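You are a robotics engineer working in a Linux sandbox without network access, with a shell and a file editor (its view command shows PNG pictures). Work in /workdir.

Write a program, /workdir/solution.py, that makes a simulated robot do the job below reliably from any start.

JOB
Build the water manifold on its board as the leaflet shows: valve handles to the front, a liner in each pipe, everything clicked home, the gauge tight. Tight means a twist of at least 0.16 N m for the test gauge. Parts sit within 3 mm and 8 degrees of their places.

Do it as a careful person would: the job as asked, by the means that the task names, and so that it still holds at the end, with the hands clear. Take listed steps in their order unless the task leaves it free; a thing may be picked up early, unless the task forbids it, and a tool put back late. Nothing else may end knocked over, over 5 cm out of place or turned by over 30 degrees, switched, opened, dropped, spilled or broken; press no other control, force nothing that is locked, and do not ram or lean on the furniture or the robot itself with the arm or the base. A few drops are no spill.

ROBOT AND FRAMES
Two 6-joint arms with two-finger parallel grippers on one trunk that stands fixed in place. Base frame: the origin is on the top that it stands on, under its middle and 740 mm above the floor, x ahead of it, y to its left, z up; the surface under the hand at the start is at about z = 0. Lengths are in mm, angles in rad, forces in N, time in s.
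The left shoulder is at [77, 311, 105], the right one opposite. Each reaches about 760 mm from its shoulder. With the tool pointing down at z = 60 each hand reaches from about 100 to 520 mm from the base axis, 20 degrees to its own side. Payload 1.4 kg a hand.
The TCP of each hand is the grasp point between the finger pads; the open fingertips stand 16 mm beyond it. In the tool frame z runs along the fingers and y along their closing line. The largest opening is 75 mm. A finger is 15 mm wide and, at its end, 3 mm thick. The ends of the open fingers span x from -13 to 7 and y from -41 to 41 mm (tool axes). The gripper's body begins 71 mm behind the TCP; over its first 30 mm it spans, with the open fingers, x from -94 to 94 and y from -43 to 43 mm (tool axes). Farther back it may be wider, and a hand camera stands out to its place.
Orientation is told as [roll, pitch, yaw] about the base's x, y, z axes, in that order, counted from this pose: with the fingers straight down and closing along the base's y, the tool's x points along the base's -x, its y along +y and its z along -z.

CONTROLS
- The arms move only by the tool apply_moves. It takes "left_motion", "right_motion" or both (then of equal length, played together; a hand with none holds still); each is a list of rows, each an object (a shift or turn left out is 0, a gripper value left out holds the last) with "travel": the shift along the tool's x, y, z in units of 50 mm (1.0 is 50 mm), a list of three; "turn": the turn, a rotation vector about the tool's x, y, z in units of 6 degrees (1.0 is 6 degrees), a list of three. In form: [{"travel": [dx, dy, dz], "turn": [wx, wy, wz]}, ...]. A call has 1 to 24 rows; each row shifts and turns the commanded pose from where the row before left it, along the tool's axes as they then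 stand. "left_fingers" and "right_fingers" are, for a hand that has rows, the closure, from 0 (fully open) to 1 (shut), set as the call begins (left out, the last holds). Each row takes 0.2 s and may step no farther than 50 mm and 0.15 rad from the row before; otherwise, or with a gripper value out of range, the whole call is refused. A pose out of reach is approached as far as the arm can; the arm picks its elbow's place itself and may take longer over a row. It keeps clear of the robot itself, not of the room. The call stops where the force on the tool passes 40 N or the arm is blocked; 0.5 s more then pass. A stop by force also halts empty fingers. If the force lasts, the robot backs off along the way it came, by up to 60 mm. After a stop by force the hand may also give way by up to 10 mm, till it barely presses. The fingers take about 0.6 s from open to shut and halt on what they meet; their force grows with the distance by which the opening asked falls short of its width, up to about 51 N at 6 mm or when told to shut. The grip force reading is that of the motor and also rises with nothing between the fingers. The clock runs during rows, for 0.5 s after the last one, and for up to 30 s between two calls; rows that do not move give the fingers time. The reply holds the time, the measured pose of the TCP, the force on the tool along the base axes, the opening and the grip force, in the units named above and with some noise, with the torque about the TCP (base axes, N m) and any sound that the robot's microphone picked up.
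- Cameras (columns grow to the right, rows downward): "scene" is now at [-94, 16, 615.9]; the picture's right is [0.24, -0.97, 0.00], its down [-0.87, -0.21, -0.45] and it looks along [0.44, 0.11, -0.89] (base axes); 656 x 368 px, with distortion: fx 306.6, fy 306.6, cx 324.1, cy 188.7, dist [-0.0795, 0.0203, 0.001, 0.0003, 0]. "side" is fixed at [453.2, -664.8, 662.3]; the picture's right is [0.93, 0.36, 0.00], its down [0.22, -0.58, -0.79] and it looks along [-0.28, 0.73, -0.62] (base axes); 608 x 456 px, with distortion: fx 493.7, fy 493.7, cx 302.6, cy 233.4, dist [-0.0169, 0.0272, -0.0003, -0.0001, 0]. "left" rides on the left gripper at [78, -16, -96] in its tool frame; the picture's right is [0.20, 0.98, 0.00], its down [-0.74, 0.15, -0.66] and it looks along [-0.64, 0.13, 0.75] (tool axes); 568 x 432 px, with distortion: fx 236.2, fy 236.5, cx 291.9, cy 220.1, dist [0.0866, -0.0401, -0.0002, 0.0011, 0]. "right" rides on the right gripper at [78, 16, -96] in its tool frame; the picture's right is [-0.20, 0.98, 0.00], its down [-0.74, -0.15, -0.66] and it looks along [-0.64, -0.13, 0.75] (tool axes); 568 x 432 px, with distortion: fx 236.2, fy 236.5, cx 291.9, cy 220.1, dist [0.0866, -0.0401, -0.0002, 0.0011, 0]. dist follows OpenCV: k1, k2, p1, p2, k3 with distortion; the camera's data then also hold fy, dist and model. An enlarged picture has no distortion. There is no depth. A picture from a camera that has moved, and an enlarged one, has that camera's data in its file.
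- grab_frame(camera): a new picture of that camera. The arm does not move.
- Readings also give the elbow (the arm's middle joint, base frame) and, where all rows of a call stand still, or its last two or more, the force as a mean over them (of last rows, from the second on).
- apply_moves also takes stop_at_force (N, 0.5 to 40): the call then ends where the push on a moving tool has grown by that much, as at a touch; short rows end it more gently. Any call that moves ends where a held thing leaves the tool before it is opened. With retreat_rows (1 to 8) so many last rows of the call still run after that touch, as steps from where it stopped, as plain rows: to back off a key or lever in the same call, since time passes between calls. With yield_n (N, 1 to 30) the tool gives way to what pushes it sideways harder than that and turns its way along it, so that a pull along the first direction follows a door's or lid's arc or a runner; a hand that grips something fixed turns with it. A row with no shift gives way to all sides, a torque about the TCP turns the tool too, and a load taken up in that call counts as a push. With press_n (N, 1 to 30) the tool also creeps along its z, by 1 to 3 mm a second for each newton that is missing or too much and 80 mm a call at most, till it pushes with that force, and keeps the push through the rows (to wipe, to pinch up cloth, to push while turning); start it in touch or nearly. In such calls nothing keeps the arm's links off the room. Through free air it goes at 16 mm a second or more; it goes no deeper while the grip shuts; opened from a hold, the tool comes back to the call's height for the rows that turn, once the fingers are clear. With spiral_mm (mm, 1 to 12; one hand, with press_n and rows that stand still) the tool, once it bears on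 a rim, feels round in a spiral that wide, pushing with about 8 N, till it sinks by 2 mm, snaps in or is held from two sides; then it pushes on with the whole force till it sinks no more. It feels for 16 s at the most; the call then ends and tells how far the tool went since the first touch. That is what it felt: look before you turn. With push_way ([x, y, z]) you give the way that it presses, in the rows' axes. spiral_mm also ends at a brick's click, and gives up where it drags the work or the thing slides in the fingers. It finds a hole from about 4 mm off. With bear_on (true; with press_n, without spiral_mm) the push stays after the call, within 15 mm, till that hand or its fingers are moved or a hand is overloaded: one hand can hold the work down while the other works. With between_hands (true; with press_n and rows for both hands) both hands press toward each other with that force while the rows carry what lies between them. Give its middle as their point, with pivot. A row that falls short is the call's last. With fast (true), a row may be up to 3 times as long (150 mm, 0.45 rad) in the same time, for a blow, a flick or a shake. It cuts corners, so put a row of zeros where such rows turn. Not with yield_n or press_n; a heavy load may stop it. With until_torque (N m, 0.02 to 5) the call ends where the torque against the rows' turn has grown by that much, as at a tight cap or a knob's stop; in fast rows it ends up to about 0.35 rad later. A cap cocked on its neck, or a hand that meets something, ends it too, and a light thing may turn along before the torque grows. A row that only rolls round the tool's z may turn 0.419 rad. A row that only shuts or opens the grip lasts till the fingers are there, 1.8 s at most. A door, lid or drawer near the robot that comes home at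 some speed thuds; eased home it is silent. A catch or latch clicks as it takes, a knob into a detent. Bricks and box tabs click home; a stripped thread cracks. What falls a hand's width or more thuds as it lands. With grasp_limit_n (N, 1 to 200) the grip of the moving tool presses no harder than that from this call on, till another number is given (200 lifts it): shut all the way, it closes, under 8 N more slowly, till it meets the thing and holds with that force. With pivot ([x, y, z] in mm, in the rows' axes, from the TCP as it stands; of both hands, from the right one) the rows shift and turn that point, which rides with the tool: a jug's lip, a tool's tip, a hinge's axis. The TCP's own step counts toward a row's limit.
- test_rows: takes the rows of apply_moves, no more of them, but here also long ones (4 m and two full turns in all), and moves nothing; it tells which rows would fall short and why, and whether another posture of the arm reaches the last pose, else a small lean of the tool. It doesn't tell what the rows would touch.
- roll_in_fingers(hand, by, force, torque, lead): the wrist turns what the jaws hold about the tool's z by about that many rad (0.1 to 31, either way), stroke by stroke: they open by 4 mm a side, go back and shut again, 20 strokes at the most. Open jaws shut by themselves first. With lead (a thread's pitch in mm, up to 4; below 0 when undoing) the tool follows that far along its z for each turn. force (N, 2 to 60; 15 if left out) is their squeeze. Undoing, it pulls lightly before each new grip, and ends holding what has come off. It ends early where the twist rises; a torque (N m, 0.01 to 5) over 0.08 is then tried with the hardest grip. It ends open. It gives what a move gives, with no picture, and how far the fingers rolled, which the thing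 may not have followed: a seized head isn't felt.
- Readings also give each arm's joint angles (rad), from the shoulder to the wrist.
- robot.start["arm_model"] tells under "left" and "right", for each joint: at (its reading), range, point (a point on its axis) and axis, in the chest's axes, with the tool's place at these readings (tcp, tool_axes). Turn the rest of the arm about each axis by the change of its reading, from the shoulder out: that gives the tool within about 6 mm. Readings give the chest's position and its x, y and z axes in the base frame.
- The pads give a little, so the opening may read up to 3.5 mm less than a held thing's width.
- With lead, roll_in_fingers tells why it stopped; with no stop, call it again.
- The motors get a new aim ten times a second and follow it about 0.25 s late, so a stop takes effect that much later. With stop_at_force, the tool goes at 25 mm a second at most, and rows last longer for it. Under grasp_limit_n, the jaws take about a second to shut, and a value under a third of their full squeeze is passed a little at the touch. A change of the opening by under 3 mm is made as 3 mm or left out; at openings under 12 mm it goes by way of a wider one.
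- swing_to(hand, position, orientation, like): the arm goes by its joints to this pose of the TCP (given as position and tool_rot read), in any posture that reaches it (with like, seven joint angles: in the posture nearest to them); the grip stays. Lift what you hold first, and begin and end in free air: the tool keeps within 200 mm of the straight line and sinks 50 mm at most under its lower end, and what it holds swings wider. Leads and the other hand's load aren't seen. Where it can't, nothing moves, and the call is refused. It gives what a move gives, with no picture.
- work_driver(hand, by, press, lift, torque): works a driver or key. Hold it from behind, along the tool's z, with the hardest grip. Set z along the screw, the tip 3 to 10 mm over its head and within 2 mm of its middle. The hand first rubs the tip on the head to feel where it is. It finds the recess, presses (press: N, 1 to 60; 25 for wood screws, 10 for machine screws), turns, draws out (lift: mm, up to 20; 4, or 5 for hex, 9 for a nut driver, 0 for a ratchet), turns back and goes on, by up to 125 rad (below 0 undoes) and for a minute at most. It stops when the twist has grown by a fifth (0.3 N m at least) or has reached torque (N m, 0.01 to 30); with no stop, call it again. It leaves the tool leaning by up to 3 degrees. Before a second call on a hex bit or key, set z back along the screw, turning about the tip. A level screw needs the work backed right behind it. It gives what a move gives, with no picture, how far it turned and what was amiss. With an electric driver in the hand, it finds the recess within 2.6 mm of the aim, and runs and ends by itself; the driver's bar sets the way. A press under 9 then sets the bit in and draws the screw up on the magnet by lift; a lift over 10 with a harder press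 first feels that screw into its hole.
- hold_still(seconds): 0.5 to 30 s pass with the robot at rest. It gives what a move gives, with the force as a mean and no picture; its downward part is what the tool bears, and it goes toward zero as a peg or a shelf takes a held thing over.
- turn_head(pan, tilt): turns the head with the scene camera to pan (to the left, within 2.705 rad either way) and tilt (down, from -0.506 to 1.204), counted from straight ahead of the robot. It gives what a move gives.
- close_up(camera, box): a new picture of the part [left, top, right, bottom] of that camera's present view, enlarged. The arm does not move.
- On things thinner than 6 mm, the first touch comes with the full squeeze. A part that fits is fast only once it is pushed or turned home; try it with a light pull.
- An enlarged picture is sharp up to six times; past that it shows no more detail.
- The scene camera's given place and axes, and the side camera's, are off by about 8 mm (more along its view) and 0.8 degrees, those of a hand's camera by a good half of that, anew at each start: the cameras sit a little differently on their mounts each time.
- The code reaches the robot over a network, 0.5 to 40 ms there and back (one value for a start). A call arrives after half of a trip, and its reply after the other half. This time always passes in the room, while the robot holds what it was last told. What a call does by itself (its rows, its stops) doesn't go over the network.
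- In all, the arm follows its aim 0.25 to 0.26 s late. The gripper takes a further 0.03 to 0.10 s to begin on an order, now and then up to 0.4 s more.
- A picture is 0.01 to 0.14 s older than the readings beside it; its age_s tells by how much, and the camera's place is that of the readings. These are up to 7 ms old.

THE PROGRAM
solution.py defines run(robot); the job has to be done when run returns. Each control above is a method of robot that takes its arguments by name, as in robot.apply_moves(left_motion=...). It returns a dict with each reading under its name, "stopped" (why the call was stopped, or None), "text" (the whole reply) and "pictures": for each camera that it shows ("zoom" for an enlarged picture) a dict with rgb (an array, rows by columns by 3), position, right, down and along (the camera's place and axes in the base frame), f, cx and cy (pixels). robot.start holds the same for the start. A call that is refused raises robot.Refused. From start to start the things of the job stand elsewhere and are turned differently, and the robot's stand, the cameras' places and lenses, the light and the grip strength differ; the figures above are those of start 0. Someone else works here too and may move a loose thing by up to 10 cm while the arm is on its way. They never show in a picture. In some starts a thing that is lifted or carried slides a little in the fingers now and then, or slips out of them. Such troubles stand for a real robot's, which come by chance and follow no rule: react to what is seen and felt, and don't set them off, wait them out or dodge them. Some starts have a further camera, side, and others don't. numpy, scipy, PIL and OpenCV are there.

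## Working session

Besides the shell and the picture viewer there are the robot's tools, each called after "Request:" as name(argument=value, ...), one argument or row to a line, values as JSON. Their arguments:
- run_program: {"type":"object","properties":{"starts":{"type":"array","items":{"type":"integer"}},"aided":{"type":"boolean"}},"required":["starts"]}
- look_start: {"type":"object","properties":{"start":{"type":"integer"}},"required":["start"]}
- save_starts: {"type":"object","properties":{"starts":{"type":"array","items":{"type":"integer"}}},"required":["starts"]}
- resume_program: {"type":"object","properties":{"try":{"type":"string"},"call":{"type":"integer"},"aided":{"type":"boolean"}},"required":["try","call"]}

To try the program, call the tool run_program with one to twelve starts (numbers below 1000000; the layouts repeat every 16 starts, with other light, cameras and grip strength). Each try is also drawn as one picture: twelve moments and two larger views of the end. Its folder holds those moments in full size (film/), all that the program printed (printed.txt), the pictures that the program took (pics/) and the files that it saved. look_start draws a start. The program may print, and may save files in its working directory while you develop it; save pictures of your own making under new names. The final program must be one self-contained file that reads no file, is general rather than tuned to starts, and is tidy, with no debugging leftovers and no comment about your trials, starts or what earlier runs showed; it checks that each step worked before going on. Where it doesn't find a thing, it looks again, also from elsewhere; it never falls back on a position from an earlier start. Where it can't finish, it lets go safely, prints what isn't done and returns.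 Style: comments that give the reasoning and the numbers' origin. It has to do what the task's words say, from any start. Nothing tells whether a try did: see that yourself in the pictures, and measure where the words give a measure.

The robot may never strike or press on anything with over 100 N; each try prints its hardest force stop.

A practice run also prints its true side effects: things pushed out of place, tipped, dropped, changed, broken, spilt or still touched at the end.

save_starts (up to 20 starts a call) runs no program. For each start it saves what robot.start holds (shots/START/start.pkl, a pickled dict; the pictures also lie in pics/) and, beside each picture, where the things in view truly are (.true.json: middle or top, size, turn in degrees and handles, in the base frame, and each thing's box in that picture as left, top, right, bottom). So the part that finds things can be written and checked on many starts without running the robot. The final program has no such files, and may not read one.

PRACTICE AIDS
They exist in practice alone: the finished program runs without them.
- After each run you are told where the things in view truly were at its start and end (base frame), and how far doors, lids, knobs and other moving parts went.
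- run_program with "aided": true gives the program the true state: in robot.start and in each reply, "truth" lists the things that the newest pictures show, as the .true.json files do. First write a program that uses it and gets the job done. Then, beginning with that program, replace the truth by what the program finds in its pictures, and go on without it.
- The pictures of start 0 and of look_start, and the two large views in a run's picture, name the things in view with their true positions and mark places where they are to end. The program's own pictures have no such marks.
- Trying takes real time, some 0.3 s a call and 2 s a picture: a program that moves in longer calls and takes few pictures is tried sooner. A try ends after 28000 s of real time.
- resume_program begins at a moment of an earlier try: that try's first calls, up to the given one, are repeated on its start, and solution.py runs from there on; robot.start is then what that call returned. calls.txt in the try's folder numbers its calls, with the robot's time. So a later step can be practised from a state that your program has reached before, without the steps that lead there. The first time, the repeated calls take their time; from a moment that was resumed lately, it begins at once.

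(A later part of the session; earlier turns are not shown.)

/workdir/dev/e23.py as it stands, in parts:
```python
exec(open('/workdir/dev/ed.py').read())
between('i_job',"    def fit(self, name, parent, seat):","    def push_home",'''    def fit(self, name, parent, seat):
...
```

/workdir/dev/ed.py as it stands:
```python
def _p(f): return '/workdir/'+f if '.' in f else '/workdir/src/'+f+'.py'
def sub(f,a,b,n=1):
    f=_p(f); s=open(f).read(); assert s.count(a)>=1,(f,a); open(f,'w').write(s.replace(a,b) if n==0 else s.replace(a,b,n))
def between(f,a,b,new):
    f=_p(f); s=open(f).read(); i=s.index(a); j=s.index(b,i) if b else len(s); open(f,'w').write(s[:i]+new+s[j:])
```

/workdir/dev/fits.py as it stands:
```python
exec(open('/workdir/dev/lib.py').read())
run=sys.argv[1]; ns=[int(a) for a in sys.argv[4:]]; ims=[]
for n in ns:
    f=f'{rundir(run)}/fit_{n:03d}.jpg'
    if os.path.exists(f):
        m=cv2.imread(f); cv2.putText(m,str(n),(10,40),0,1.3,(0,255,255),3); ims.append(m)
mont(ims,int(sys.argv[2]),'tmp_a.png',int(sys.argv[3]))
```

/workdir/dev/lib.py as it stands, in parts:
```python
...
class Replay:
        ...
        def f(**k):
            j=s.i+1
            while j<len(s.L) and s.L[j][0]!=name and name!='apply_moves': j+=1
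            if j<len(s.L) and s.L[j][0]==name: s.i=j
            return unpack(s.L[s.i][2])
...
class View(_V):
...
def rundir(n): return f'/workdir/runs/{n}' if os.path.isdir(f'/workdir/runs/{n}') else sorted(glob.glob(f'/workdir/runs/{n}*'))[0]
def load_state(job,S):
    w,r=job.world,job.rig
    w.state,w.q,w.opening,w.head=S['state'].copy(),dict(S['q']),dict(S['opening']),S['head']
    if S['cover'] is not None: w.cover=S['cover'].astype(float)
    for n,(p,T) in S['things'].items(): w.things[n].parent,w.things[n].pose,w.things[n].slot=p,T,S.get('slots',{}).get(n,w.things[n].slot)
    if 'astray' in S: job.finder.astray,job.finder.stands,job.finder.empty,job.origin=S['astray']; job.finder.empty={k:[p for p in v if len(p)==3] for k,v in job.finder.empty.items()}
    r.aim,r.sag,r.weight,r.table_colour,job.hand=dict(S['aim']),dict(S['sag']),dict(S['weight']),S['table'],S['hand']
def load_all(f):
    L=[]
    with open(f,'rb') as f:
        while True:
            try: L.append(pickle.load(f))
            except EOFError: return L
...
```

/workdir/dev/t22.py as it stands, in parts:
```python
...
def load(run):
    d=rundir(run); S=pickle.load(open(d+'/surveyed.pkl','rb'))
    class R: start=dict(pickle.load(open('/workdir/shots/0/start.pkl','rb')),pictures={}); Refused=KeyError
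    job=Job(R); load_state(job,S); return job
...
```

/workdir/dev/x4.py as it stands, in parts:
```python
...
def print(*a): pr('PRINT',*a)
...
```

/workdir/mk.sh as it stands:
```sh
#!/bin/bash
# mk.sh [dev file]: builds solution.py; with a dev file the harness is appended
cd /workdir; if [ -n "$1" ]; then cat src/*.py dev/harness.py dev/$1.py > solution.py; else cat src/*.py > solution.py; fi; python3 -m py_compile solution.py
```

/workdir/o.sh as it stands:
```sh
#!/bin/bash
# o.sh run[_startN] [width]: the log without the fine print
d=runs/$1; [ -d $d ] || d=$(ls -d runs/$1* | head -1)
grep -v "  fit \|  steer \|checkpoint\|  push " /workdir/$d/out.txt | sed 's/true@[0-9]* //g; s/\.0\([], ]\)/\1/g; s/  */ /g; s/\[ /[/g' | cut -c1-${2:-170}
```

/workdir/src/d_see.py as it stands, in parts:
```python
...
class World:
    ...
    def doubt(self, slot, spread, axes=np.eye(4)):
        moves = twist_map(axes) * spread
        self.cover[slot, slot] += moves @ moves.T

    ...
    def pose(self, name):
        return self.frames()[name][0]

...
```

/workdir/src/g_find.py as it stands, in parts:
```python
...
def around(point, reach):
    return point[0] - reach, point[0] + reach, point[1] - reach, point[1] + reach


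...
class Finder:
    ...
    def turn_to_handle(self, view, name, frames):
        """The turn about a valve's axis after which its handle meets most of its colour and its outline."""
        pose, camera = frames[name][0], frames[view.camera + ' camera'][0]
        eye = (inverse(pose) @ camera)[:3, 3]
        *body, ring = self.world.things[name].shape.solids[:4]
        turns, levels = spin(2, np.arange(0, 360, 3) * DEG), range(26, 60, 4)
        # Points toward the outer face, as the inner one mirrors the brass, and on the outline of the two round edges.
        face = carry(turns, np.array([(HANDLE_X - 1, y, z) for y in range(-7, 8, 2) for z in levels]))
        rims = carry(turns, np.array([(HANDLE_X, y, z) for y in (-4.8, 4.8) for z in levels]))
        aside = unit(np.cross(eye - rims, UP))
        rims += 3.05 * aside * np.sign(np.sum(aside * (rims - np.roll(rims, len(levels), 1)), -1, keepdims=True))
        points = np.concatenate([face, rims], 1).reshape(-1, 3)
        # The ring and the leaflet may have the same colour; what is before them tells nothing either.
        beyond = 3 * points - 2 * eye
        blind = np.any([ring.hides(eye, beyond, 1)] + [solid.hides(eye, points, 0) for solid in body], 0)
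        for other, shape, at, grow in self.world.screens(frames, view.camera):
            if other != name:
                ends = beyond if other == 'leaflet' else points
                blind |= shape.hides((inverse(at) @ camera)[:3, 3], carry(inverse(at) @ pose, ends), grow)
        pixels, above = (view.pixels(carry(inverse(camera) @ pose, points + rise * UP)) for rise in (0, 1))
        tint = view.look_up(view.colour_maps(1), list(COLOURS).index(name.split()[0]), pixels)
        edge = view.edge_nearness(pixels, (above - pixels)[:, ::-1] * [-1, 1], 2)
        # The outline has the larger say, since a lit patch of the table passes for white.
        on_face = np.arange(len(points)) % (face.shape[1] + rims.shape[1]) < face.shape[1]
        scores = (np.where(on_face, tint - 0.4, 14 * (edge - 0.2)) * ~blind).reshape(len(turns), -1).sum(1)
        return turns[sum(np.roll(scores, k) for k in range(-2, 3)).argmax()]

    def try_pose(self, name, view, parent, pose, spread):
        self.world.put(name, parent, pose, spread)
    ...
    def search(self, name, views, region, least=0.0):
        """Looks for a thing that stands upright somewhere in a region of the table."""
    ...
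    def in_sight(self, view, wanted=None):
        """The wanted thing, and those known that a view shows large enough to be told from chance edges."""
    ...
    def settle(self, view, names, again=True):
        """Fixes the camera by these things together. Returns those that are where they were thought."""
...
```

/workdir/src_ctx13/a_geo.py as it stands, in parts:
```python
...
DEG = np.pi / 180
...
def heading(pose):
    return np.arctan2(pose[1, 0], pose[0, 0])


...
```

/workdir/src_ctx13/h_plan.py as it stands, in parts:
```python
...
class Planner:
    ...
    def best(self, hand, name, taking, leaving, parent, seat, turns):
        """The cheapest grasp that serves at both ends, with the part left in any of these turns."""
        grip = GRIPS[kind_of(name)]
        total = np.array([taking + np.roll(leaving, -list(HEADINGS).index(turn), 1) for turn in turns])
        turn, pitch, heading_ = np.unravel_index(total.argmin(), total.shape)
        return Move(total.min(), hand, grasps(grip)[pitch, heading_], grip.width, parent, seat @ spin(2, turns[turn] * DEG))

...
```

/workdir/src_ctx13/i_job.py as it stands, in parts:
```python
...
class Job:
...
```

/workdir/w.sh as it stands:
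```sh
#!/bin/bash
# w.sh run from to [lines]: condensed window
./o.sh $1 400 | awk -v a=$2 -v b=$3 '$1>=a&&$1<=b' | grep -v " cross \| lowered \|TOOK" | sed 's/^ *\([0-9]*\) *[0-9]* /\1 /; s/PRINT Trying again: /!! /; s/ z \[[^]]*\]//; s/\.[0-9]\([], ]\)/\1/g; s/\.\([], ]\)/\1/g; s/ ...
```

```bash
cd /workdir; export OMP_NUM_THREADS=1; python3 - <<'E'
exec(open('/workdir/dev/ed.py').read())
sub('g_find','''        # The outline has the larger say, since a lit patch of the table passes for white.
        on_face = np.arange(len(points)) % (face.shape[1] + rims.shape[1]) < face.shape[1]
        scores = (np.where(on_face, tint - 0.4, 14 * (edge - 0.2)) * ~blind).reshape(len(turns), -1).sum(1)
''','''        on_face = np.arange(len(points)) % (face.shape[1] + rims.shape[1]) < face.shape[1]
        # A lit patch of the table passes for white, so for that handle the outline has the larger say.
        scores = np.where(on_face, tint - 0.4, 14 * (edge - 0.2) * (name == 'white valve')) * ~blind
        scores = scores.reshape(len(turns), -1).sum(1)
''')
sub('g_find','meets most of its colour and its outline."""','matches the picture best."""')
E
cat > dev/t87.py <<'E'
exec(open('/workdir/dev/lib.py').read())
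class R: start=dict(pickle.load(open('/workdir/shots/0/start.pkl','rb')),pictures={}); Refused=KeyError
job=Job(R); w=job.world; f=job.finder
for tag in sys.argv[1:]:
  s=''; last=None
  for run,n,cam,name,S,p,ref,dist in pickle.load(open('/workdir/dev/valves_%s.pkl'%tag,'rb')):
    if dist>84 or name!='white valve': continue
    if last!=run: V={v[1]:v[3] for v in load_all(rundir(run)+'/views.pkl') if v[0]=='before'}; last=run; s+='\n'+run
    load_state(job,V[n]); view=View(cam,dict(p,rgb=cv2.imdecode(p['rgb'],1)),S['table'][cam])
    w.doubt(w.things[name].slot,(1,1,0,0,0,.1)); f.settle(view,f.in_sight(view,name)); was=w.pose(name)
    ok=f.search(name,[view],around(was[:2,3],25))
    s+=' %d:%s'%(n,round((heading(w.pose(name))-ref+np.pi)%(2*np.pi)/DEG-180) if ok else 'no')
  print(s)
E
(python3 dev/t87.py 051 > t1.txt 2>&1) & python3 dev/t87.py 050 048 > t2.txt 2>&1; wait; cat t1.txt t2.txt;  ./w.sh 051_start153 860 890 140 60; ./w.sh 051_start142 460 520 140 40
```

```text
051_start128 265:0
051_start130 277:0
051_start131 298:0
051_start132 254:0
051_start133 58:2 64:2 264:0
051_start140 269:0
051_start142 502:0
051_start153 305:-1 307:-2 313:-2 319:0 321:-1 327:-3 333:-1 335:2 339:-3 341:9 343:-1 345:0 347:-2 353:5 359:0 361:2 365:-1 367:-2 373:28 379:0 381:-1 383:-2 389:5 395:-1 399:-2 405:20 411:0 413:-2 419:-2 425:-1 427:-2 433:8 503:0 505:-2 511:-6 517:-1 519:-2 525:15 531:0 577:1

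050_start118 274:0
050_start119 260:0
050_start120 261:0
050_start122 276:0 446:0
050_start123 258:0
050_start125 275:0

048_start113 293:0
048_start114 252:0
048_start117 69:1 269:0
048_start126 546:0
862 HOME orange liner off [-0 0 1 -4 -5 0 ] 
862 plan red cap right 1.87 pitch 15 red pipe 
864 plan red cap right 1.90 pitch 20 red pipe 
869 !! the fingers did not close on the red cap.
871 plan red cap right 2.44 pitch 15 red pipe 
874 inspected red cap ('table', [147, -488, 15]
874 plan red cap right 2.41 pitch 20 red pipe 
877 inspected red cap ('table', [147, -488, 15]
877 plan red cap right 2.40 pitch 20 red pipe 
884 picked red cap width 23 
887 sight off [-3 -3 50 -51 -42 -6 ] 
465 picked blue valve width 24 
467 sight off [-0 1 46 -5 14 18] 
470 sight off [0 0 25 -0 -0 10] 
475 sight off [0 0 14 0 3 -2] 
481 NOT HOME blue valve off [0 0 13 13 -
x2 481 plan blue valve right 0.54 pitch 5 b
488 sight off [1 -0 13 37 -34 -21] 
488 picked blue valve width 25 
494 >> heard: snap
495 pressed 1
500 HOME blue valve off [0 -0 -0 -15 9 -
500 plan white valve right 0.90 pitch 5 
502 plan white valve right 0.98 pitch 5 
509 picked white valve width 24 
511 sight off [3 4 50 21 -54 2] 
513 sight off [0 0 25 5 -6 -1 ] 
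517 sight off [1 -0 14 -0 -10 -4] 
```

```bash
cd /workdir; export OMP_NUM_THREADS=1; awk '$1>=862&&$1<=871' runs/051_start153/out.txt | cut -c1-220 | grep -v checkpoint| tail -12; sed -n '865,872p' runs/051_start153/calls.txt | cut -c1-200;  awk '$1>=465&&$1<=481' runs/051_start142/out.txt | grep -v " fit " | cut -c1-200; python3 dev/fits.py 051_start153 3 520 864 873 874
```

```text
862 1821    fit right strain 2.1 white valve 63/84/93; white pipe 49/93/80; white liner 36/90/90; orange valve 42/90/71; orange pipe 51/94/72; orange liner 62/93/92
862 1821 HOME orange liner off [-0.3  0.   1.1 -4.  -5.3  0. ] 
862 1821 plan red cap right 1.87 pitch 15 red pipe 
864 1827    fit right strain 1.9 red cap 100/75/69; white cap 100/83/73
864 1827    fit right strain 0.7 red cap 100/78/69
864 1827 plan red cap right 1.90 pitch 20 red pipe 
869 1834 PRINT Trying again: the fingers did not close on the red cap.
871 1838 plan red cap right 2.44 pitch 15 red pipe 
865 1828.7 s apply_moves
866 1830.5 s apply_moves
867 1831.8 s apply_moves
868 1832.8 s apply_moves
869 1833.9 s apply_moves
870 1835.0 s apply_moves
871 1837.8 s apply_moves
872 1842.5 s apply_moves
465  770 picked blue valve width 24.9 hold [ 0.1 -0.4  0.1 -1.   1.3 15.6]
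465  770 == checkpoint blue valve picked
467  776 sight off [-0.8  1.9 46.1 -5.7 14.9 18.2] hold [-0.6 -0.6 -4.7 -1.4  2.6 15.7] 
470  781 sight off [ 0.3  0.4 25.2 -0.7 -0.6 10.4] hold [-0.8 -0.5 -4.8 -1.5  2.8 15.9] 
475  787 sight off [ 0.7  0.1 14.   0.   3.4 -2.3] hold [-1.  -0.5 -4.8 -1.4  3.1 16. ] 
476  789 lowered off [ 0.3  0.3 13.   8.6 -9.7 -2.3]
481  794 NOT HOME blue valve off [  0.7   0.2  13.   13.3  -1.4 -13.7] 
481  794 plan blue valve right 0.54 pitch 5 bar 
```

```bash
cd /workdir; cat src/f_rig.py; cat src/h_plan.py
```

```text
# ---------------------------------------------------------------------------------------------
# Driving the arms and the cameras
# ---------------------------------------------------------------------------------------------

class Rig:
    """The robot's controls, in terms of joint postures, kept in step with the world."""
    FRICTION = 0.0045   # rad by which a joint stays behind its aim, measured in slow sweeps

    def __init__(self, robot):
        self.robot, self.world = robot, World()
        self.reply = robot.start
        self.world.note(robot.start)
        self.aim = dict(self.world.q)                       # the posture each arm is told to have
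        self.sag = {hand: np.zeros(6) for hand in SIDE}     # how far it stays from that, beyond friction
        self.weight = dict.fromkeys(SIDE, 0.0)              # of what it carries
        self.stopped = set()                                # the arms whose aim is only roughly known
        self.snaps = 0                                      # how often a part was heard to go home
        self.popped = False                                 # whether one was heard to come loose again
        # Most of each first picture is the grey table, which gives the camera's white balance.
        # The lower part of a hand's picture shows the gripper.
        self.table_colour = {camera: np.median(picture['rgb'][:260 if camera in SIDE else None].reshape(-1, 3), 0)
                             for camera, picture in robot.start['pictures'].items()}
        self.lenses = {camera: Lens(picture) for camera, picture in robot.start['pictures'].items()}

    def call(self, control, **arguments):
        reply = getattr(self.robot, control)(**arguments)
        if 'left_position' in reply:
            self.reply = reply
            self.world.note(reply)
            heard = ' '.join(line for line in reply['text'].splitlines() if line.startswith('heard'))
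            self.snaps += 'snap' in heard or 'click' in heard
            self.popped |= 'pop' in heard
            for name, thing in self.world.things.items():
                if thing.slot and thing.parent in SIDE and (
                        self.world.opening[thing.parent] < 6 or 'left the tool' in (reply['stopped'] or '')):
                    self.lose_aim(thing.parent)
                    self.weight[thing.parent], thing.parent = 0.0, None
                    raise Slip(f'the {name} slipped out of the fingers')
        return reply

    def lose_aim(self, hand):
        """After a stop, the arm is aimed at about where it is."""
        self.aim[hand], self.sag[hand] = self.world.q[hand], np.zeros(6)
        self.stopped.add(hand)

    def find_aim(self, hand):
        """Rows count from the aim, so it has to be known exactly: a swing to the present pose sets it."""
        self.stopped.discard(hand)
        q, reply = self.world.q[hand], self.reply
        self.call('swing_to', hand=hand, position=list(reply[hand + '_position']),
                  orientation=list(reply[hand + '_tool_rot']), like=list(reply[hand + '_joint angles']))
        self.aim[hand], self.sag[hand] = q, np.zeros(6)

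    def play(self, hand, postures, opening=None, **options):
        """Sends these postures as rows, split where a step is too long. Tells whether all ran."""
        if opening is not None:
            options[hand + '_fingers'] = float(np.clip(1 - opening / 75, 0, 1))
        rows, aims, last = [], [], self.aim[hand]
        for q in np.clip(postures, JOINT_LOW, JOINT_HIGH):
            step = as_six(inverse(tool_pose(hand, last)) @ tool_pose(hand, q))
            parts = int(max(length(step[:3]) / 46, length(step[3:]) / 0.142)) + 1
            for aim in np.linspace(last, q, parts + 1)[1:]:
                step = as_six(inverse(tool_pose(hand, last)) @ tool_pose(hand, aim))
                rows.append({'travel': (step[:3] / 50).tolist(), 'turn': (step[3:] / (6 * DEG)).tolist()})
                aims.append(aim)
                last = aim
        for first in range(0, len(rows), 24):
            reply = self.call('apply_moves', **{hand + '_motion': rows[first:first + 24]}, **options)
            self.aim[hand] = aims[first:first + 24][-1]
            if reply['stopped'] or 'out of reach' in reply['text']:
                self.lose_aim(hand)
                return False
        return True

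    def leg(self, hand, a, b, pace):
        """Rows for a straight joint move that eases in and out, at most `pace` mm a row."""
        poses = tool_pose(hand, np.linspace(a, b, 12))
        steps = np.array([as_six(step) for step in inverse(poses[:-1]) @ poses[1:]])
        rate = 11 * max(length(steps[:, :3]).max() / pace, length(steps[:, 3:]).max() / 0.14)
        speeds = np.r_[0.4, np.ones(max(0, int(np.ceil(rate - 0.8)))), 0.4]
        return list(a + np.outer(np.cumsum(speeds) / speeds.sum(), b - a))

    def glide(self, hand, postures, pace=44, opening=None):
        rows, last = [], self.aim[hand]
        for q in postures:
            rows += self.leg(hand, last, q, pace)
            last = q
        return self.play(hand, rows + [last], opening)

    def lead(self, hand, q, push=0.0):
        """The aim that holds a posture, with the load, and with a push straight down."""
        return q + self.sag[hand] + give(hand, self.world.true_posture(hand, q), (self.weight[hand] - push) * UP)

    def travel(self, hand, goal, opening=None, load=None):
        """Goes round all obstacles to a true posture."""
        world = self.world
        if hand in self.stopped:
            self.find_aim(hand)
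        route = Room(world, hand).route(world.true_posture(hand), goal, opening or world.opening[hand], load)
        if route is None:
            raise Trouble(f'the {hand} arm has no free way')
        self.sag[hand] = np.clip(self.sag[hand], -0.015, 0.015)
        aims = [self.lead(hand, world.read_for(hand, q)) for q in route]
        if not self.glide(hand, aims, 32 if load else 44, None if load else opening):
            raise Trouble(f'the {hand} arm was stopped on its way')

    def park(self, hand, stance=PARKED):
        if abs(self.aim[hand] - stance).max() > 0.1:
            if 'board' in self.world.frames():
                self.travel(hand, self.world.true_posture(hand, stance))
            else:
                self.glide(hand, [np.r_[yaw, RAISED] for yaw in (self.aim[hand][0], -1.9)] + [PARKED])

    def reach(self, hand, poses):
        true = posture(hand, poses)
        if np.isnan(true).any():
            raise Trouble(f'the {hand} arm does not reach there')
        return true

    def postures(self, hand, poses):
        """The readings at which the tool truly has these poses."""
        return self.world.read_for(hand, self.reach(hand, poses))

    def follow(self, hand, poses, push=0.0):
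        """Takes the tool through true poses, each joint aimed ahead by its friction. Returns their lag."""
        path = self.postures(hand, poses)
        ways = path - np.vstack([self.world.q[hand]] * 3 + [path])[:-3]
        if not self.play(hand, self.lead(hand, path, push) + self.FRICTION * np.clip(ways / 0.004, -1, 1)):
            raise Trouble(f'the {hand} arm was stopped')
        return path[-1] - self.world.q[hand]

    def steer(self, hand, pose, pace=15, free=True):
        """Moves the tool in a straight line. In free air, what it misses by is learned as sag."""
        before, start = self.world.q[hand], self.world.pose(hand)
        step = as_six(inverse(start) @ pose)
        n = int(max(length(step[:3]) / pace, length(step[3:]) / 0.1)) + 1
        shares = np.r_[np.arange(1, n), n - 0.3, n] / n if n > 1 else [1.0]
        lag = self.follow(hand, np.array([start @ nudge(step * share) for share in shares]))
        if free:
            self.sag[hand] += np.where(abs(self.world.q[hand] - before) > 0.005, 0.7, 0.3) * lag

    def servo(self, hand, pose, within, points=np.zeros((1, 3)), pace=15):
        """Steers until these points of the tool are so near their places sideways, and nearly so in height."""
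        for _ in range(5):
            self.steer(hand, pose, pace)
            miss = carry(self.world.pose(hand), points) - carry(pose, points)
            if length(miss[:, :2]).max() < within and abs(miss[:, 2]).max() < 1 + within:
                break
        return miss

    def set_fingers(self, hand, opening, squeeze=200):
        self.play(hand, [self.aim[hand]], opening, grasp_limit_n=squeeze)
        return self.world.opening[hand]

    def press(self, hand, pose, snaps):
        """Pushes down toward a pose in steps of 5 N till more snaps than so many are heard, and eases off."""
        q, push = self.postures(hand, pose), 0
        # The robot itself stops at a reading of 40 N, so the last steps are smaller.
        while self.snaps <= snaps and push < 60 and length(self.reply[hand + '_force']) < 38.5:
            step = 5 if length(self.reply[hand + '_force']) < 32 else 2
            push += step
            if not self.play(hand, [self.lead(hand, q, push - step / 2), self.lead(hand, q, push)]):
                return
        self.play(hand, [self.lead(hand, q, rest) for rest in np.linspace(push, 1.5, 5)[1:]])

    def view(self, camera, picture=None):
        """A new picture, or the given one, ready for matching."""
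        picture = picture or self.call('grab_frame', camera=camera)['pictures'][camera]
        self.world.age()
        if camera == 'scene':
            axes, _, back = np.linalg.svd(np.array([picture['right'], picture['down'], picture['along']], float).T)
            self.world.head = shift(*picture['position'])
            self.world.head[:3, :3] = axes @ back
        return View(camera, picture, self.table_colour[camera])

    def box(self, camera, points):
        """The part of a camera's view in which these points lie."""
        lens = self.lenses[camera]
        pixels = lens.pixels(carry(inverse(self.world.pose(camera + ' camera')), points))
        low, high = np.clip(pixels.min(0), 0, lens.size), np.clip(pixels.max(0), 0, lens.size)
        half = lens.size / 2 * np.clip(((high - low) / lens.size).max(), 1 / 6, 1)
        middle = np.clip((low + high) / 2, half, lens.size - half)
        return np.r_[middle - half, middle + half].tolist()

    def enlarged(self, camera, box):
        reply = self.call('close_up', camera=camera, box=box)
        self.world.age()
        return View(camera, reply['pictures']['zoom'], self.table_colour[camera])


# ---------------------------------------------------------------------------------------------
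# Choosing the hand and the grasp
# ---------------------------------------------------------------------------------------------

SPARE = 14      # how much wider than a part the fingers go down round it
HOVER = 28      # how high over its seat's mouth a part arrives
DETOUR = 4      # the cost of setting a part down on its way

Grip = namedtuple('Grip', 'width point pad headings alike depth push tilt endwise', defaults=[(0,), 0, 0, 0, False])
# A move takes a part to a seat on its parent. Of the part's tilt in the fingers, a share is made up for.
Move = namedtuple('Move', 'cost hand grasp width parent seat share spare', defaults=[1.0, SPARE])
HEADINGS = np.arange(0, 360, 15)
PITCHES = np.arange(-35, 61, 5)
ALL_PITCHES = np.arange(-180, 180, 5)

# For each kind of part: its width in the fingers; a point of it, and the point of the pads (x, z)
# that goes there; the headings from which it can be taken; the turns that leave it looking the same;
# how deep it goes into its seat; the hardest push that it may need; and the tilt at which it still enters.
GRIPS = {
    'bar': Grip(26, (0, -4, 15.5), (0, 3), (90, 270), (0,), CRADLE_TOP - CRADLE_FLOOR, 10, 0.01),
    'clamp': Grip(24, (0, 0, 10), (0.5, 9), (0, 180), (0, 180), PIN_TOP - CRADLE_TOP, 35, 0.02),
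    'gauge': Grip(50, (0, 0, 38), (0, 0), HEADINGS, HEADINGS, 10.5, 5, 0.02),
    'valve': Grip(26, (0, 0, 55), (-1, 0), (330, 345, 0, 15, 30), (0,), 20, 35, 0.02),
    'pipe': Grip(15.6, (0, 0, 70), (-1, 0), HEADINGS, HEADINGS, 21, 35, 0.03),
    'liner': Grip(15.2, (0, 0, 18.9), (1.5, 10.5), HEADINGS, HEADINGS, 18.1, 0, 0.14),
    'cap': Grip(25, (0, 0, 19.5), (-1, 3), HEADINGS, HEADINGS, 21.3, 35, 0.03),
    'hump': Grip(0, (0, 0, 17), (1, 15), HEADINGS, (0,), 12, 35, 0),    # of a clamp, under the shut fingers
}
# Further grips, with the fingertips, for parts that have fallen over. Those that close on a part's
# two ends cannot right it, but get it out of a tight place.
RIGHTING_GRIPS = {
    'bar': [Grip(15.4, (0, STUB_Y['blue'], 43), (0, 10.5), (0, 180))],
    'clamp': [Grip(24, (0, 0, 6), (0, 10.5), (0, 180)), Grip(59.6, (0, 0, 7), (0, 10), (90, 270))],
    'gauge': [Grip(50, (0, 0, 31), (0, 8), HEADINGS), Grip(45, (0, 0, 22.5), (0, 5), (0, 180), endwise=True)],
    'valve': [Grip(26, (0, 0, 12), (0, 8), (0, 180)), Grip(26, (0, 0, 52), (0, 8), (0, 180)),
              Grip(38, (-6, 0, 50), (0, 9), (75, 90, 105, 255, 270, 285))],
    'pipe': [Grip(15.6, (0, 0, z), (1, 10.5), HEADINGS) for z in (18, 42, 66)],
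    'liner': [Grip(11.7, (0, 0, 8), (0, 10.5), HEADINGS), Grip(19.6, (0, 0, 9.8), (1, 11), (0, 180), endwise=True)],
    'cap': [Grip(25, (0, 0, 15), (0, 8), HEADINGS), Grip(29.5, (0, 0, 14.7), (0, 7), (0, 180), endwise=True)],
}


def grasps(grip, pitches=PITCHES):
    """The tool's pose in the part's frame, for each pitch and heading."""
    return (shift(*grip.point) @ spin(0, grip.endwise * np.pi / 2) @ spin(2, HEADINGS * DEG)
            @ spin(1, np.pi - pitches[:, None] * DEG) @ shift(-grip.pad[0], 0, -grip.pad[1]))


def only(headings):
    """The cost that rules out all other headings."""
    return np.where(np.isin(HEADINGS, headings), 0, np.inf)


def tilt_in_fingers(held, grasp):
    """The turn about a held part's foot that would bring it back to the tilt of the planned grasp."""
    return as_six(inverse(held) @ inverse(grasp)) * [0, 0, 0, 1, 1, 0]


class Planner:
    def __init__(self, world):
        self.world = world
        self.failed = []    # part, hand and tool pose of the looks and grasps that came to nothing

    def rises(self, name, pose, tools):
        """How far over its grasp the hand looks at a part, and how far it lifts it."""
        heights = carry(pose, self.world.things[name].shape.corners())[:, 2]
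        look = max(Room.LOOSE_TOP, heights.max()) + 31 - tools[..., 2, 3]     # the fingertips stay 15 mm over it
        return look, max(25, (100 if kind_of(name) == 'pipe' else 80) - heights.min())

    def lifted(self, hand, tools, rise):
        """Tool poses so much higher. Close to the shoulder, which overhangs, they slant away along the fingers' plane."""
        away = np.clip(100 - length(tools[..., :2, 3] - arm_base(hand)[:2, 3]), 0, 35) * np.minimum(rise / 40, 1.3)
        return shift(-away * tools[..., 0, 0], -away * tools[..., 1, 0], rise) @ tools

    def raised(self, hand, tools, rise):
        """Like lifted, but leaning outward where the wrist would else be at its stop."""
        poses = self.lifted(hand, tools, rise)
        beyond = self.world.read_for(hand, np.nan_to_num(posture(hand, poses), nan=1.0))[..., 3] - JOINT_HIGH[3]
        out = poses[..., :2, 3] - arm_base(hand)[:2, 3]
        yaw = np.arctan2(out[..., 1], out[..., 0])
        # Near the shoulder, only a third of a lean goes to the wrist.
        leaning = np.clip(np.maximum(beyond + 0.16, 3 * beyond + 0.21), 0, np.clip(rise / 170, 0.25, 0.5))
        turn = spin(2, yaw) @ spin(1, -leaning) @ spin(2, -yaw)
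        poses[..., :3, :3] = (turn @ poses)[..., :3, :3]
        return poses

    def rate(self, room, tools, stops, opening, push=0.0, spare=1.0):
        """The cost of each tool pose, by the joints' room and the gaps round the hand.

        Each stop is a rise over the pose and the floor that the hand has to clear there.
        """
        hand, costs = room.hand, np.zeros(tools.shape[:-2])
        for i, (rise, floor) in enumerate(stops):
            true = posture(hand, (self.raised if floor else self.lifted)(hand, tools, rise))
            live = np.isfinite(costs) & (joint_room(true) > -0.1)
            costs[~live] = np.inf
            if not live.any():
                break
            true = true[live]
            read = self.world.read_for(hand, true)
            slack = joint_room(read) - 0.035 * spare
            if push and i == 0:
                slack = np.minimum(slack, joint_room(read + give(hand, read, -push * UP)) + 0.03 * (1 - spare))
            tips, rest = room.clearance(true, opening, None, floor)
            gap = np.minimum(tips - 2 * spare, rest - 4 * spare)
            cost = 0.5 * np.exp(-np.maximum(slack, 0) / 0.04) + 1.5 * np.exp(-np.maximum(gap, 0) / 4)
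            cost += abs(true[:, 4:] - [np.pi / 2, 0]) @ [0.2, 0.05]
            costs[live] += np.where((slack > 0) & (gap > 0), cost, np.inf)
        return costs

    def taking(self, room, name, pose, grip, pitches=PITCHES, spare=SPARE):
        tools = pose @ grasps(grip, pitches)
        look, lift = self.rises(name, pose, tools)
        stops = [(3, 0), (25, 0), (look, Room.LOOSE_TOP), (lift, Room.LOOSE_TOP)]
        costs = self.rate(room, tools, stops, grip.width + spare, 0, (spare / SPARE) ** 2)
        if kind_of(name) == 'valve':    # its turn shows best with the handle toward the camera
            costs += 0.6 * np.sin(HEADINGS * DEG) ** 2
        # The open fingers go straight down past the part, so their closing line has to be about level.
        slant = abs(tools[..., 2, 1])
        return costs + only(grip.headings) + np.where(slant < 0.35, 10 * slant ** 2, np.inf)

    def seating(self, room, name, tools, spare=1.0):
        grip = GRIPS[kind_of(name)]
        stops = [(11 if kind_of(name) == 'liner' else 4, 0), (grip.depth + 8, 0), (grip.depth + HOVER, 1)]
        # A pitched hand pushes with its weak wrist, and its camera sees the seat from the side.
        pitch = 180 - lean(tools) / DEG
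        costs = self.rate(room, tools, stops, grip.width + 10, grip.push, spare) + (pitch / 25) ** 2
        if kind_of(name) == 'gauge' and spare == 1:     # the hand has to turn it upright there
            costs += np.select([pitch < 3, pitch < 16], [0, 3], np.inf)
        return costs

    def best(self, hand, name, taking, leaving, parent, seat, turns):
        """The cheapest grasp that serves at both ends, with the part left in any of these turns."""
        grip = GRIPS[kind_of(name)]
        total = np.array([taking + np.roll(leaving, -list(HEADINGS).index(turn), 1) for turn in turns])
        turn, pitch, heading_ = np.unravel_index(total.argmin(), total.shape)
        return Move(total.min(), hand, grasps(grip)[pitch, heading_], grip.width, parent, seat @ spin(2, turns[turn] * DEG))

    def resting_places(self, room, hands):
        """A few places on the table with free room round them, the best for these arms first."""
        places = grid((120, 400, -500, 500), 10)
        free = room.gaps(places[:, None] + np.vstack([20 * circle(6), 40 * circle(12)]) + 10 * UP, -30).min(1)
        reach = np.array([length(places[:, :2] - arm_base(hand)[:2, 3]) for hand in hands])
        costs = np.where((free > 0) & (reach.min(0) > 215), abs(reach.max(0) - 300) - 4 * free, np.inf)
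        for _ in range(5):
            place = places[costs.argmin()]
            if np.isfinite(costs.min()):
                yield shift(*place)
            costs[length(places - place) < 50] = np.inf

    def relays(self, rooms, name, taking, seating, parent, seat):
        """Moves to a place on the table from which the part can be taken to its seat."""
        grip = GRIPS[kind_of(name)]
        for place in self.resting_places(rooms['left'], SIDE):
            # The part will not stand quite where it was meant to, so the way on must allow for that.
            there = {hand: [self.taking(rooms[hand], name, place @ shift(*aside), grip._replace(headings=HEADINGS))
                            for aside in 7 * circle(3)] for hand in SIDE}
            there = {hand: np.max(costs, 0) for hand, costs in there.items()}
            for turn in HEADINGS[::2] if len(grip.alike) < 3 else (0,):
                onward = min(self.best(hand, name, np.roll(there[hand], -list(HEADINGS).index(turn), 1) + only(grip.headings),
                                       seating[hand], parent, seat, grip.alike).cost for hand in SIDE)
                for hand in SIDE:
                    move = self.best(hand, name, taking[hand], there[hand], 'table', place,
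                                     (turn,) if len(grip.alike) < 3 else grip.alike)
                    yield move._replace(cost=move.cost + onward + DETOUR)

    def rightings(self, rooms, name, bias, spare):
        """Moves that take a fallen part as nearly from its top end as the table lets the hand."""
        for grip in [GRIPS[kind_of(name)], *RIGHTING_GRIPS[kind_of(name)]]:
            choice = grasps(grip, ALL_PITCHES)
            for hand in SIDE:
                costs = self.taking(rooms[hand], name, self.world.pose(name), grip, ALL_PITCHES, spare)
                costs += bias(hand, choice) + 30 * (1 if grip.endwise else abs(ALL_PITCHES[:, None]) / 180)
                yield Move(costs.min(), hand, choice.reshape(-1, 4, 4)[costs.argmin()], grip.width, 'table', None, spare=spare)

    def looks(self, rooms, name, bias):
        """Moves that only bring a hand over a part."""
        pose = self.world.pose(name)
        tools = shift(*self.world.middle(name)) @ grasps(GRIPS['hump'])
        for hand in SIDE:
            costs = self.rate(rooms[hand], tools, [(self.rises(name, pose, tools)[0], Room.LOOSE_TOP)], 60)
            costs += bias(hand, inverse(pose) @ tools) + abs(PITCHES[:, None]) / 30
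            yield Move(costs.min(), hand, inverse(pose) @ tools.reshape(-1, 4, 4)[costs.argmin()], 60 - SPARE, 'table', None)

    def plan(self, name, parent, seat, at_work, arrived):
        """The next move of a part: to its seat, or else to a place from which it can be taken there."""
        world, grip, pose = self.world, GRIPS[kind_of(name)], self.world.pose(name)
        rooms = {hand: Room(world, hand, [name, *SIDE]) for hand in SIDE}

        def bias(hand, choice):
            """Changing arms takes time; a hand over the part keeps its turn unless another is much better."""
            def unlike(tool):
                return np.minimum(3 - np.sum((pose @ choice)[..., :3, :3] * tool[:3, :3], (2, 3)), 1)

            shunned = sum(0.5 + 3 * (unlike(tool) < 0.15) for *whose, tool in self.failed if whose == [name, hand])
            return shunned + (arrived * unlike(world.pose(hand)) if hand == at_work else 0.8 + arrived)

        def cheapest():
            return min(moves, key=lambda move: move.cost)

        taking = {hand: self.taking(rooms[hand], name, pose, grip) + bias(hand, grasps(grip)) for hand in SIDE}
        seating = {hand: self.seating(rooms[hand], name, world.pose(parent) @ seat @ grasps(grip)) for hand in SIDE}
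        moves = [self.best(hand, name, taking[hand], seating[hand], parent, seat, grip.alike) for hand in SIDE]
        if world.things[name].parent != parent:
            if cheapest().cost > DETOUR + 3 and any(np.isfinite(costs).any() for costs in taking.values()):
                moves += self.relays(rooms, name, taking, seating, parent, seat)
            # From afar a part's pose may be misjudged, so the hand first goes to look.
            for spare in (SPARE, SPARE / 2):
                if cheapest().cost == np.inf:
                    moves += self.rightings(rooms, name, bias, spare) if arrived else self.looks(rooms, name, bias)
        if cheapest().cost == np.inf:
            raise Trouble(f'no grasp takes the {name} to its place')
        return cheapest()

    def pushing(self, name):
        """The hand, and its pose against a clamp, that pushes the clamp home."""
        tools = self.world.pose(name) @ grasps(GRIPS['hump'])
        costs = {hand: self.seating(Room(self.world, hand, [name, *SIDE]), 'hump', tools) for hand in SIDE}
        hand = min(SIDE, key=lambda hand: costs[hand].min())
        if not np.isfinite(costs[hand].min()):
            raise Trouble(f'no hand gets at the {name}')
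        return hand, grasps(GRIPS['hump']).reshape(-1, 4, 4)[costs[hand].argmin()]

    def setting_down(self, room, tools, move, spare=0.3):
        return self.rate(room, tools, [(3, 0), (25, 0), (85, Room.LOOSE_TOP)], move.width + 12, 0, spare)

    def aim(self, name, move, turns):
        """Fits a move to the way that the part now lies in the fingers. None if the arm cannot follow it."""
        world, grip = self.world, GRIPS[kind_of(name)]
        room, tool = Room(world, move.hand, [name, *SIDE]), world.pose(move.hand)
        held = inverse(tool) @ world.pose(name)
        tilt, shares = tilt_in_fingers(held, move.grasp), np.linspace(1, 0, 5)
        seats = move.seat @ spin(2, np.array(turns) * DEG)
        tools = world.pose(move.parent) @ seats[:, None] @ inverse(np.array([held @ nudge(tilt * (1 - share)) for share in shares]))
        if move.parent == 'table':
            costs = self.setting_down(room, tools, move)
        else:
            costs = self.seating(room, name, tools, 0.3)
        left = (1 - shares) * length(tilt) / grip.tilt
        costs += np.where(left <= 1, 3 * left ** 2, np.inf) + 0.3 * (np.array(turns) > 0)[:, None]
        turn, share = np.unravel_index(costs.argmin(), costs.shape)
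        return move._replace(seat=seats[turn], share=shares[share]) if np.isfinite(costs.min()) else None

    def rest(self, name, move):
        """A move that sets the held part on the table to be taken anew: upright, or else on its side."""
        world, shape = self.world, self.world.things[name].shape
        rooms = {hand: Room(world, hand, [name, *SIDE]) for hand in SIDE}
        room, held = rooms[move.hand], inverse(world.pose(move.hand)) @ world.pose(name)
        turns = spin(2, HEADINGS * DEG) @ spin(1, np.pi - np.arange(-70, 71, 2.5)[:, None] * DEG) @ held
        places = [*self.resting_places(room, [move.hand]), shift(*world.middle(name)[:2])]
        seats = (np.array(places)[:, None, None] @ shape.grounded(turns)).reshape(-1, 4, 4)
        seats = seats[room.gaps(carry(seats, shape.skin(16)) + 6 * UP).min(1) > 4]
        tools, tilts = seats @ inverse(held), lean(seats)
        costs = self.setting_down(room, tools, move, 1) + ((180 - lean(tools) / DEG) / 50) ** 2
        # It rights itself while its middle is well over its foot.
        foot = shape.corners()[shape.corners()[:, 2] < 2]
        stands = tilts < 0.6 * np.arctan2(np.ptp(foot[:, :2], axis=0).min() / 2, shape.middle()[2])
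        costs += np.where(stands, tilts, 30 * DEG + abs(tilts - np.pi / 2)) / (3 * DEG)
        # On its side, it has to leave a hand room to come from nearer its top end, 40 degrees off its axis.
        flat = np.flatnonzero(~stands & (costs < costs[~stands].min(initial=np.inf) + 5))
        pads = carry(tools[flat], 8 * UP[None])[:, 0]
        nexts = shift(*pads.T) @ spin(2, np.arctan2(seats[flat, 1, 2], seats[flat, 0, 2])) @ spin(1, 230 * DEG)
        nexts = nexts[:, None] @ spin(2, np.array([0, np.pi])) @ shift(z=-8)
        onward = np.full(len(seats), 10.0)
        for hand in SIDE:
            onward[flat] = np.minimum(onward[flat], self.setting_down(rooms[hand], nexts, move, 1.5).min(1))
        costs += onward * ~stands
        if not np.isfinite(costs).any():
            raise Trouble(f'there is nowhere to set the {name} down')
        return move._replace(parent='table', seat=seats[costs.argmin()], share=1.0)
```

```bash
cd /workdir; rm -rf src_ctx14; cp -r src src_ctx14; ./mk.sh x4; df -h /workdir | tail -1; du -sh runs
```

```text
/dev/vda        252G  7.6G   74G  10% /
5.7G	runs
```

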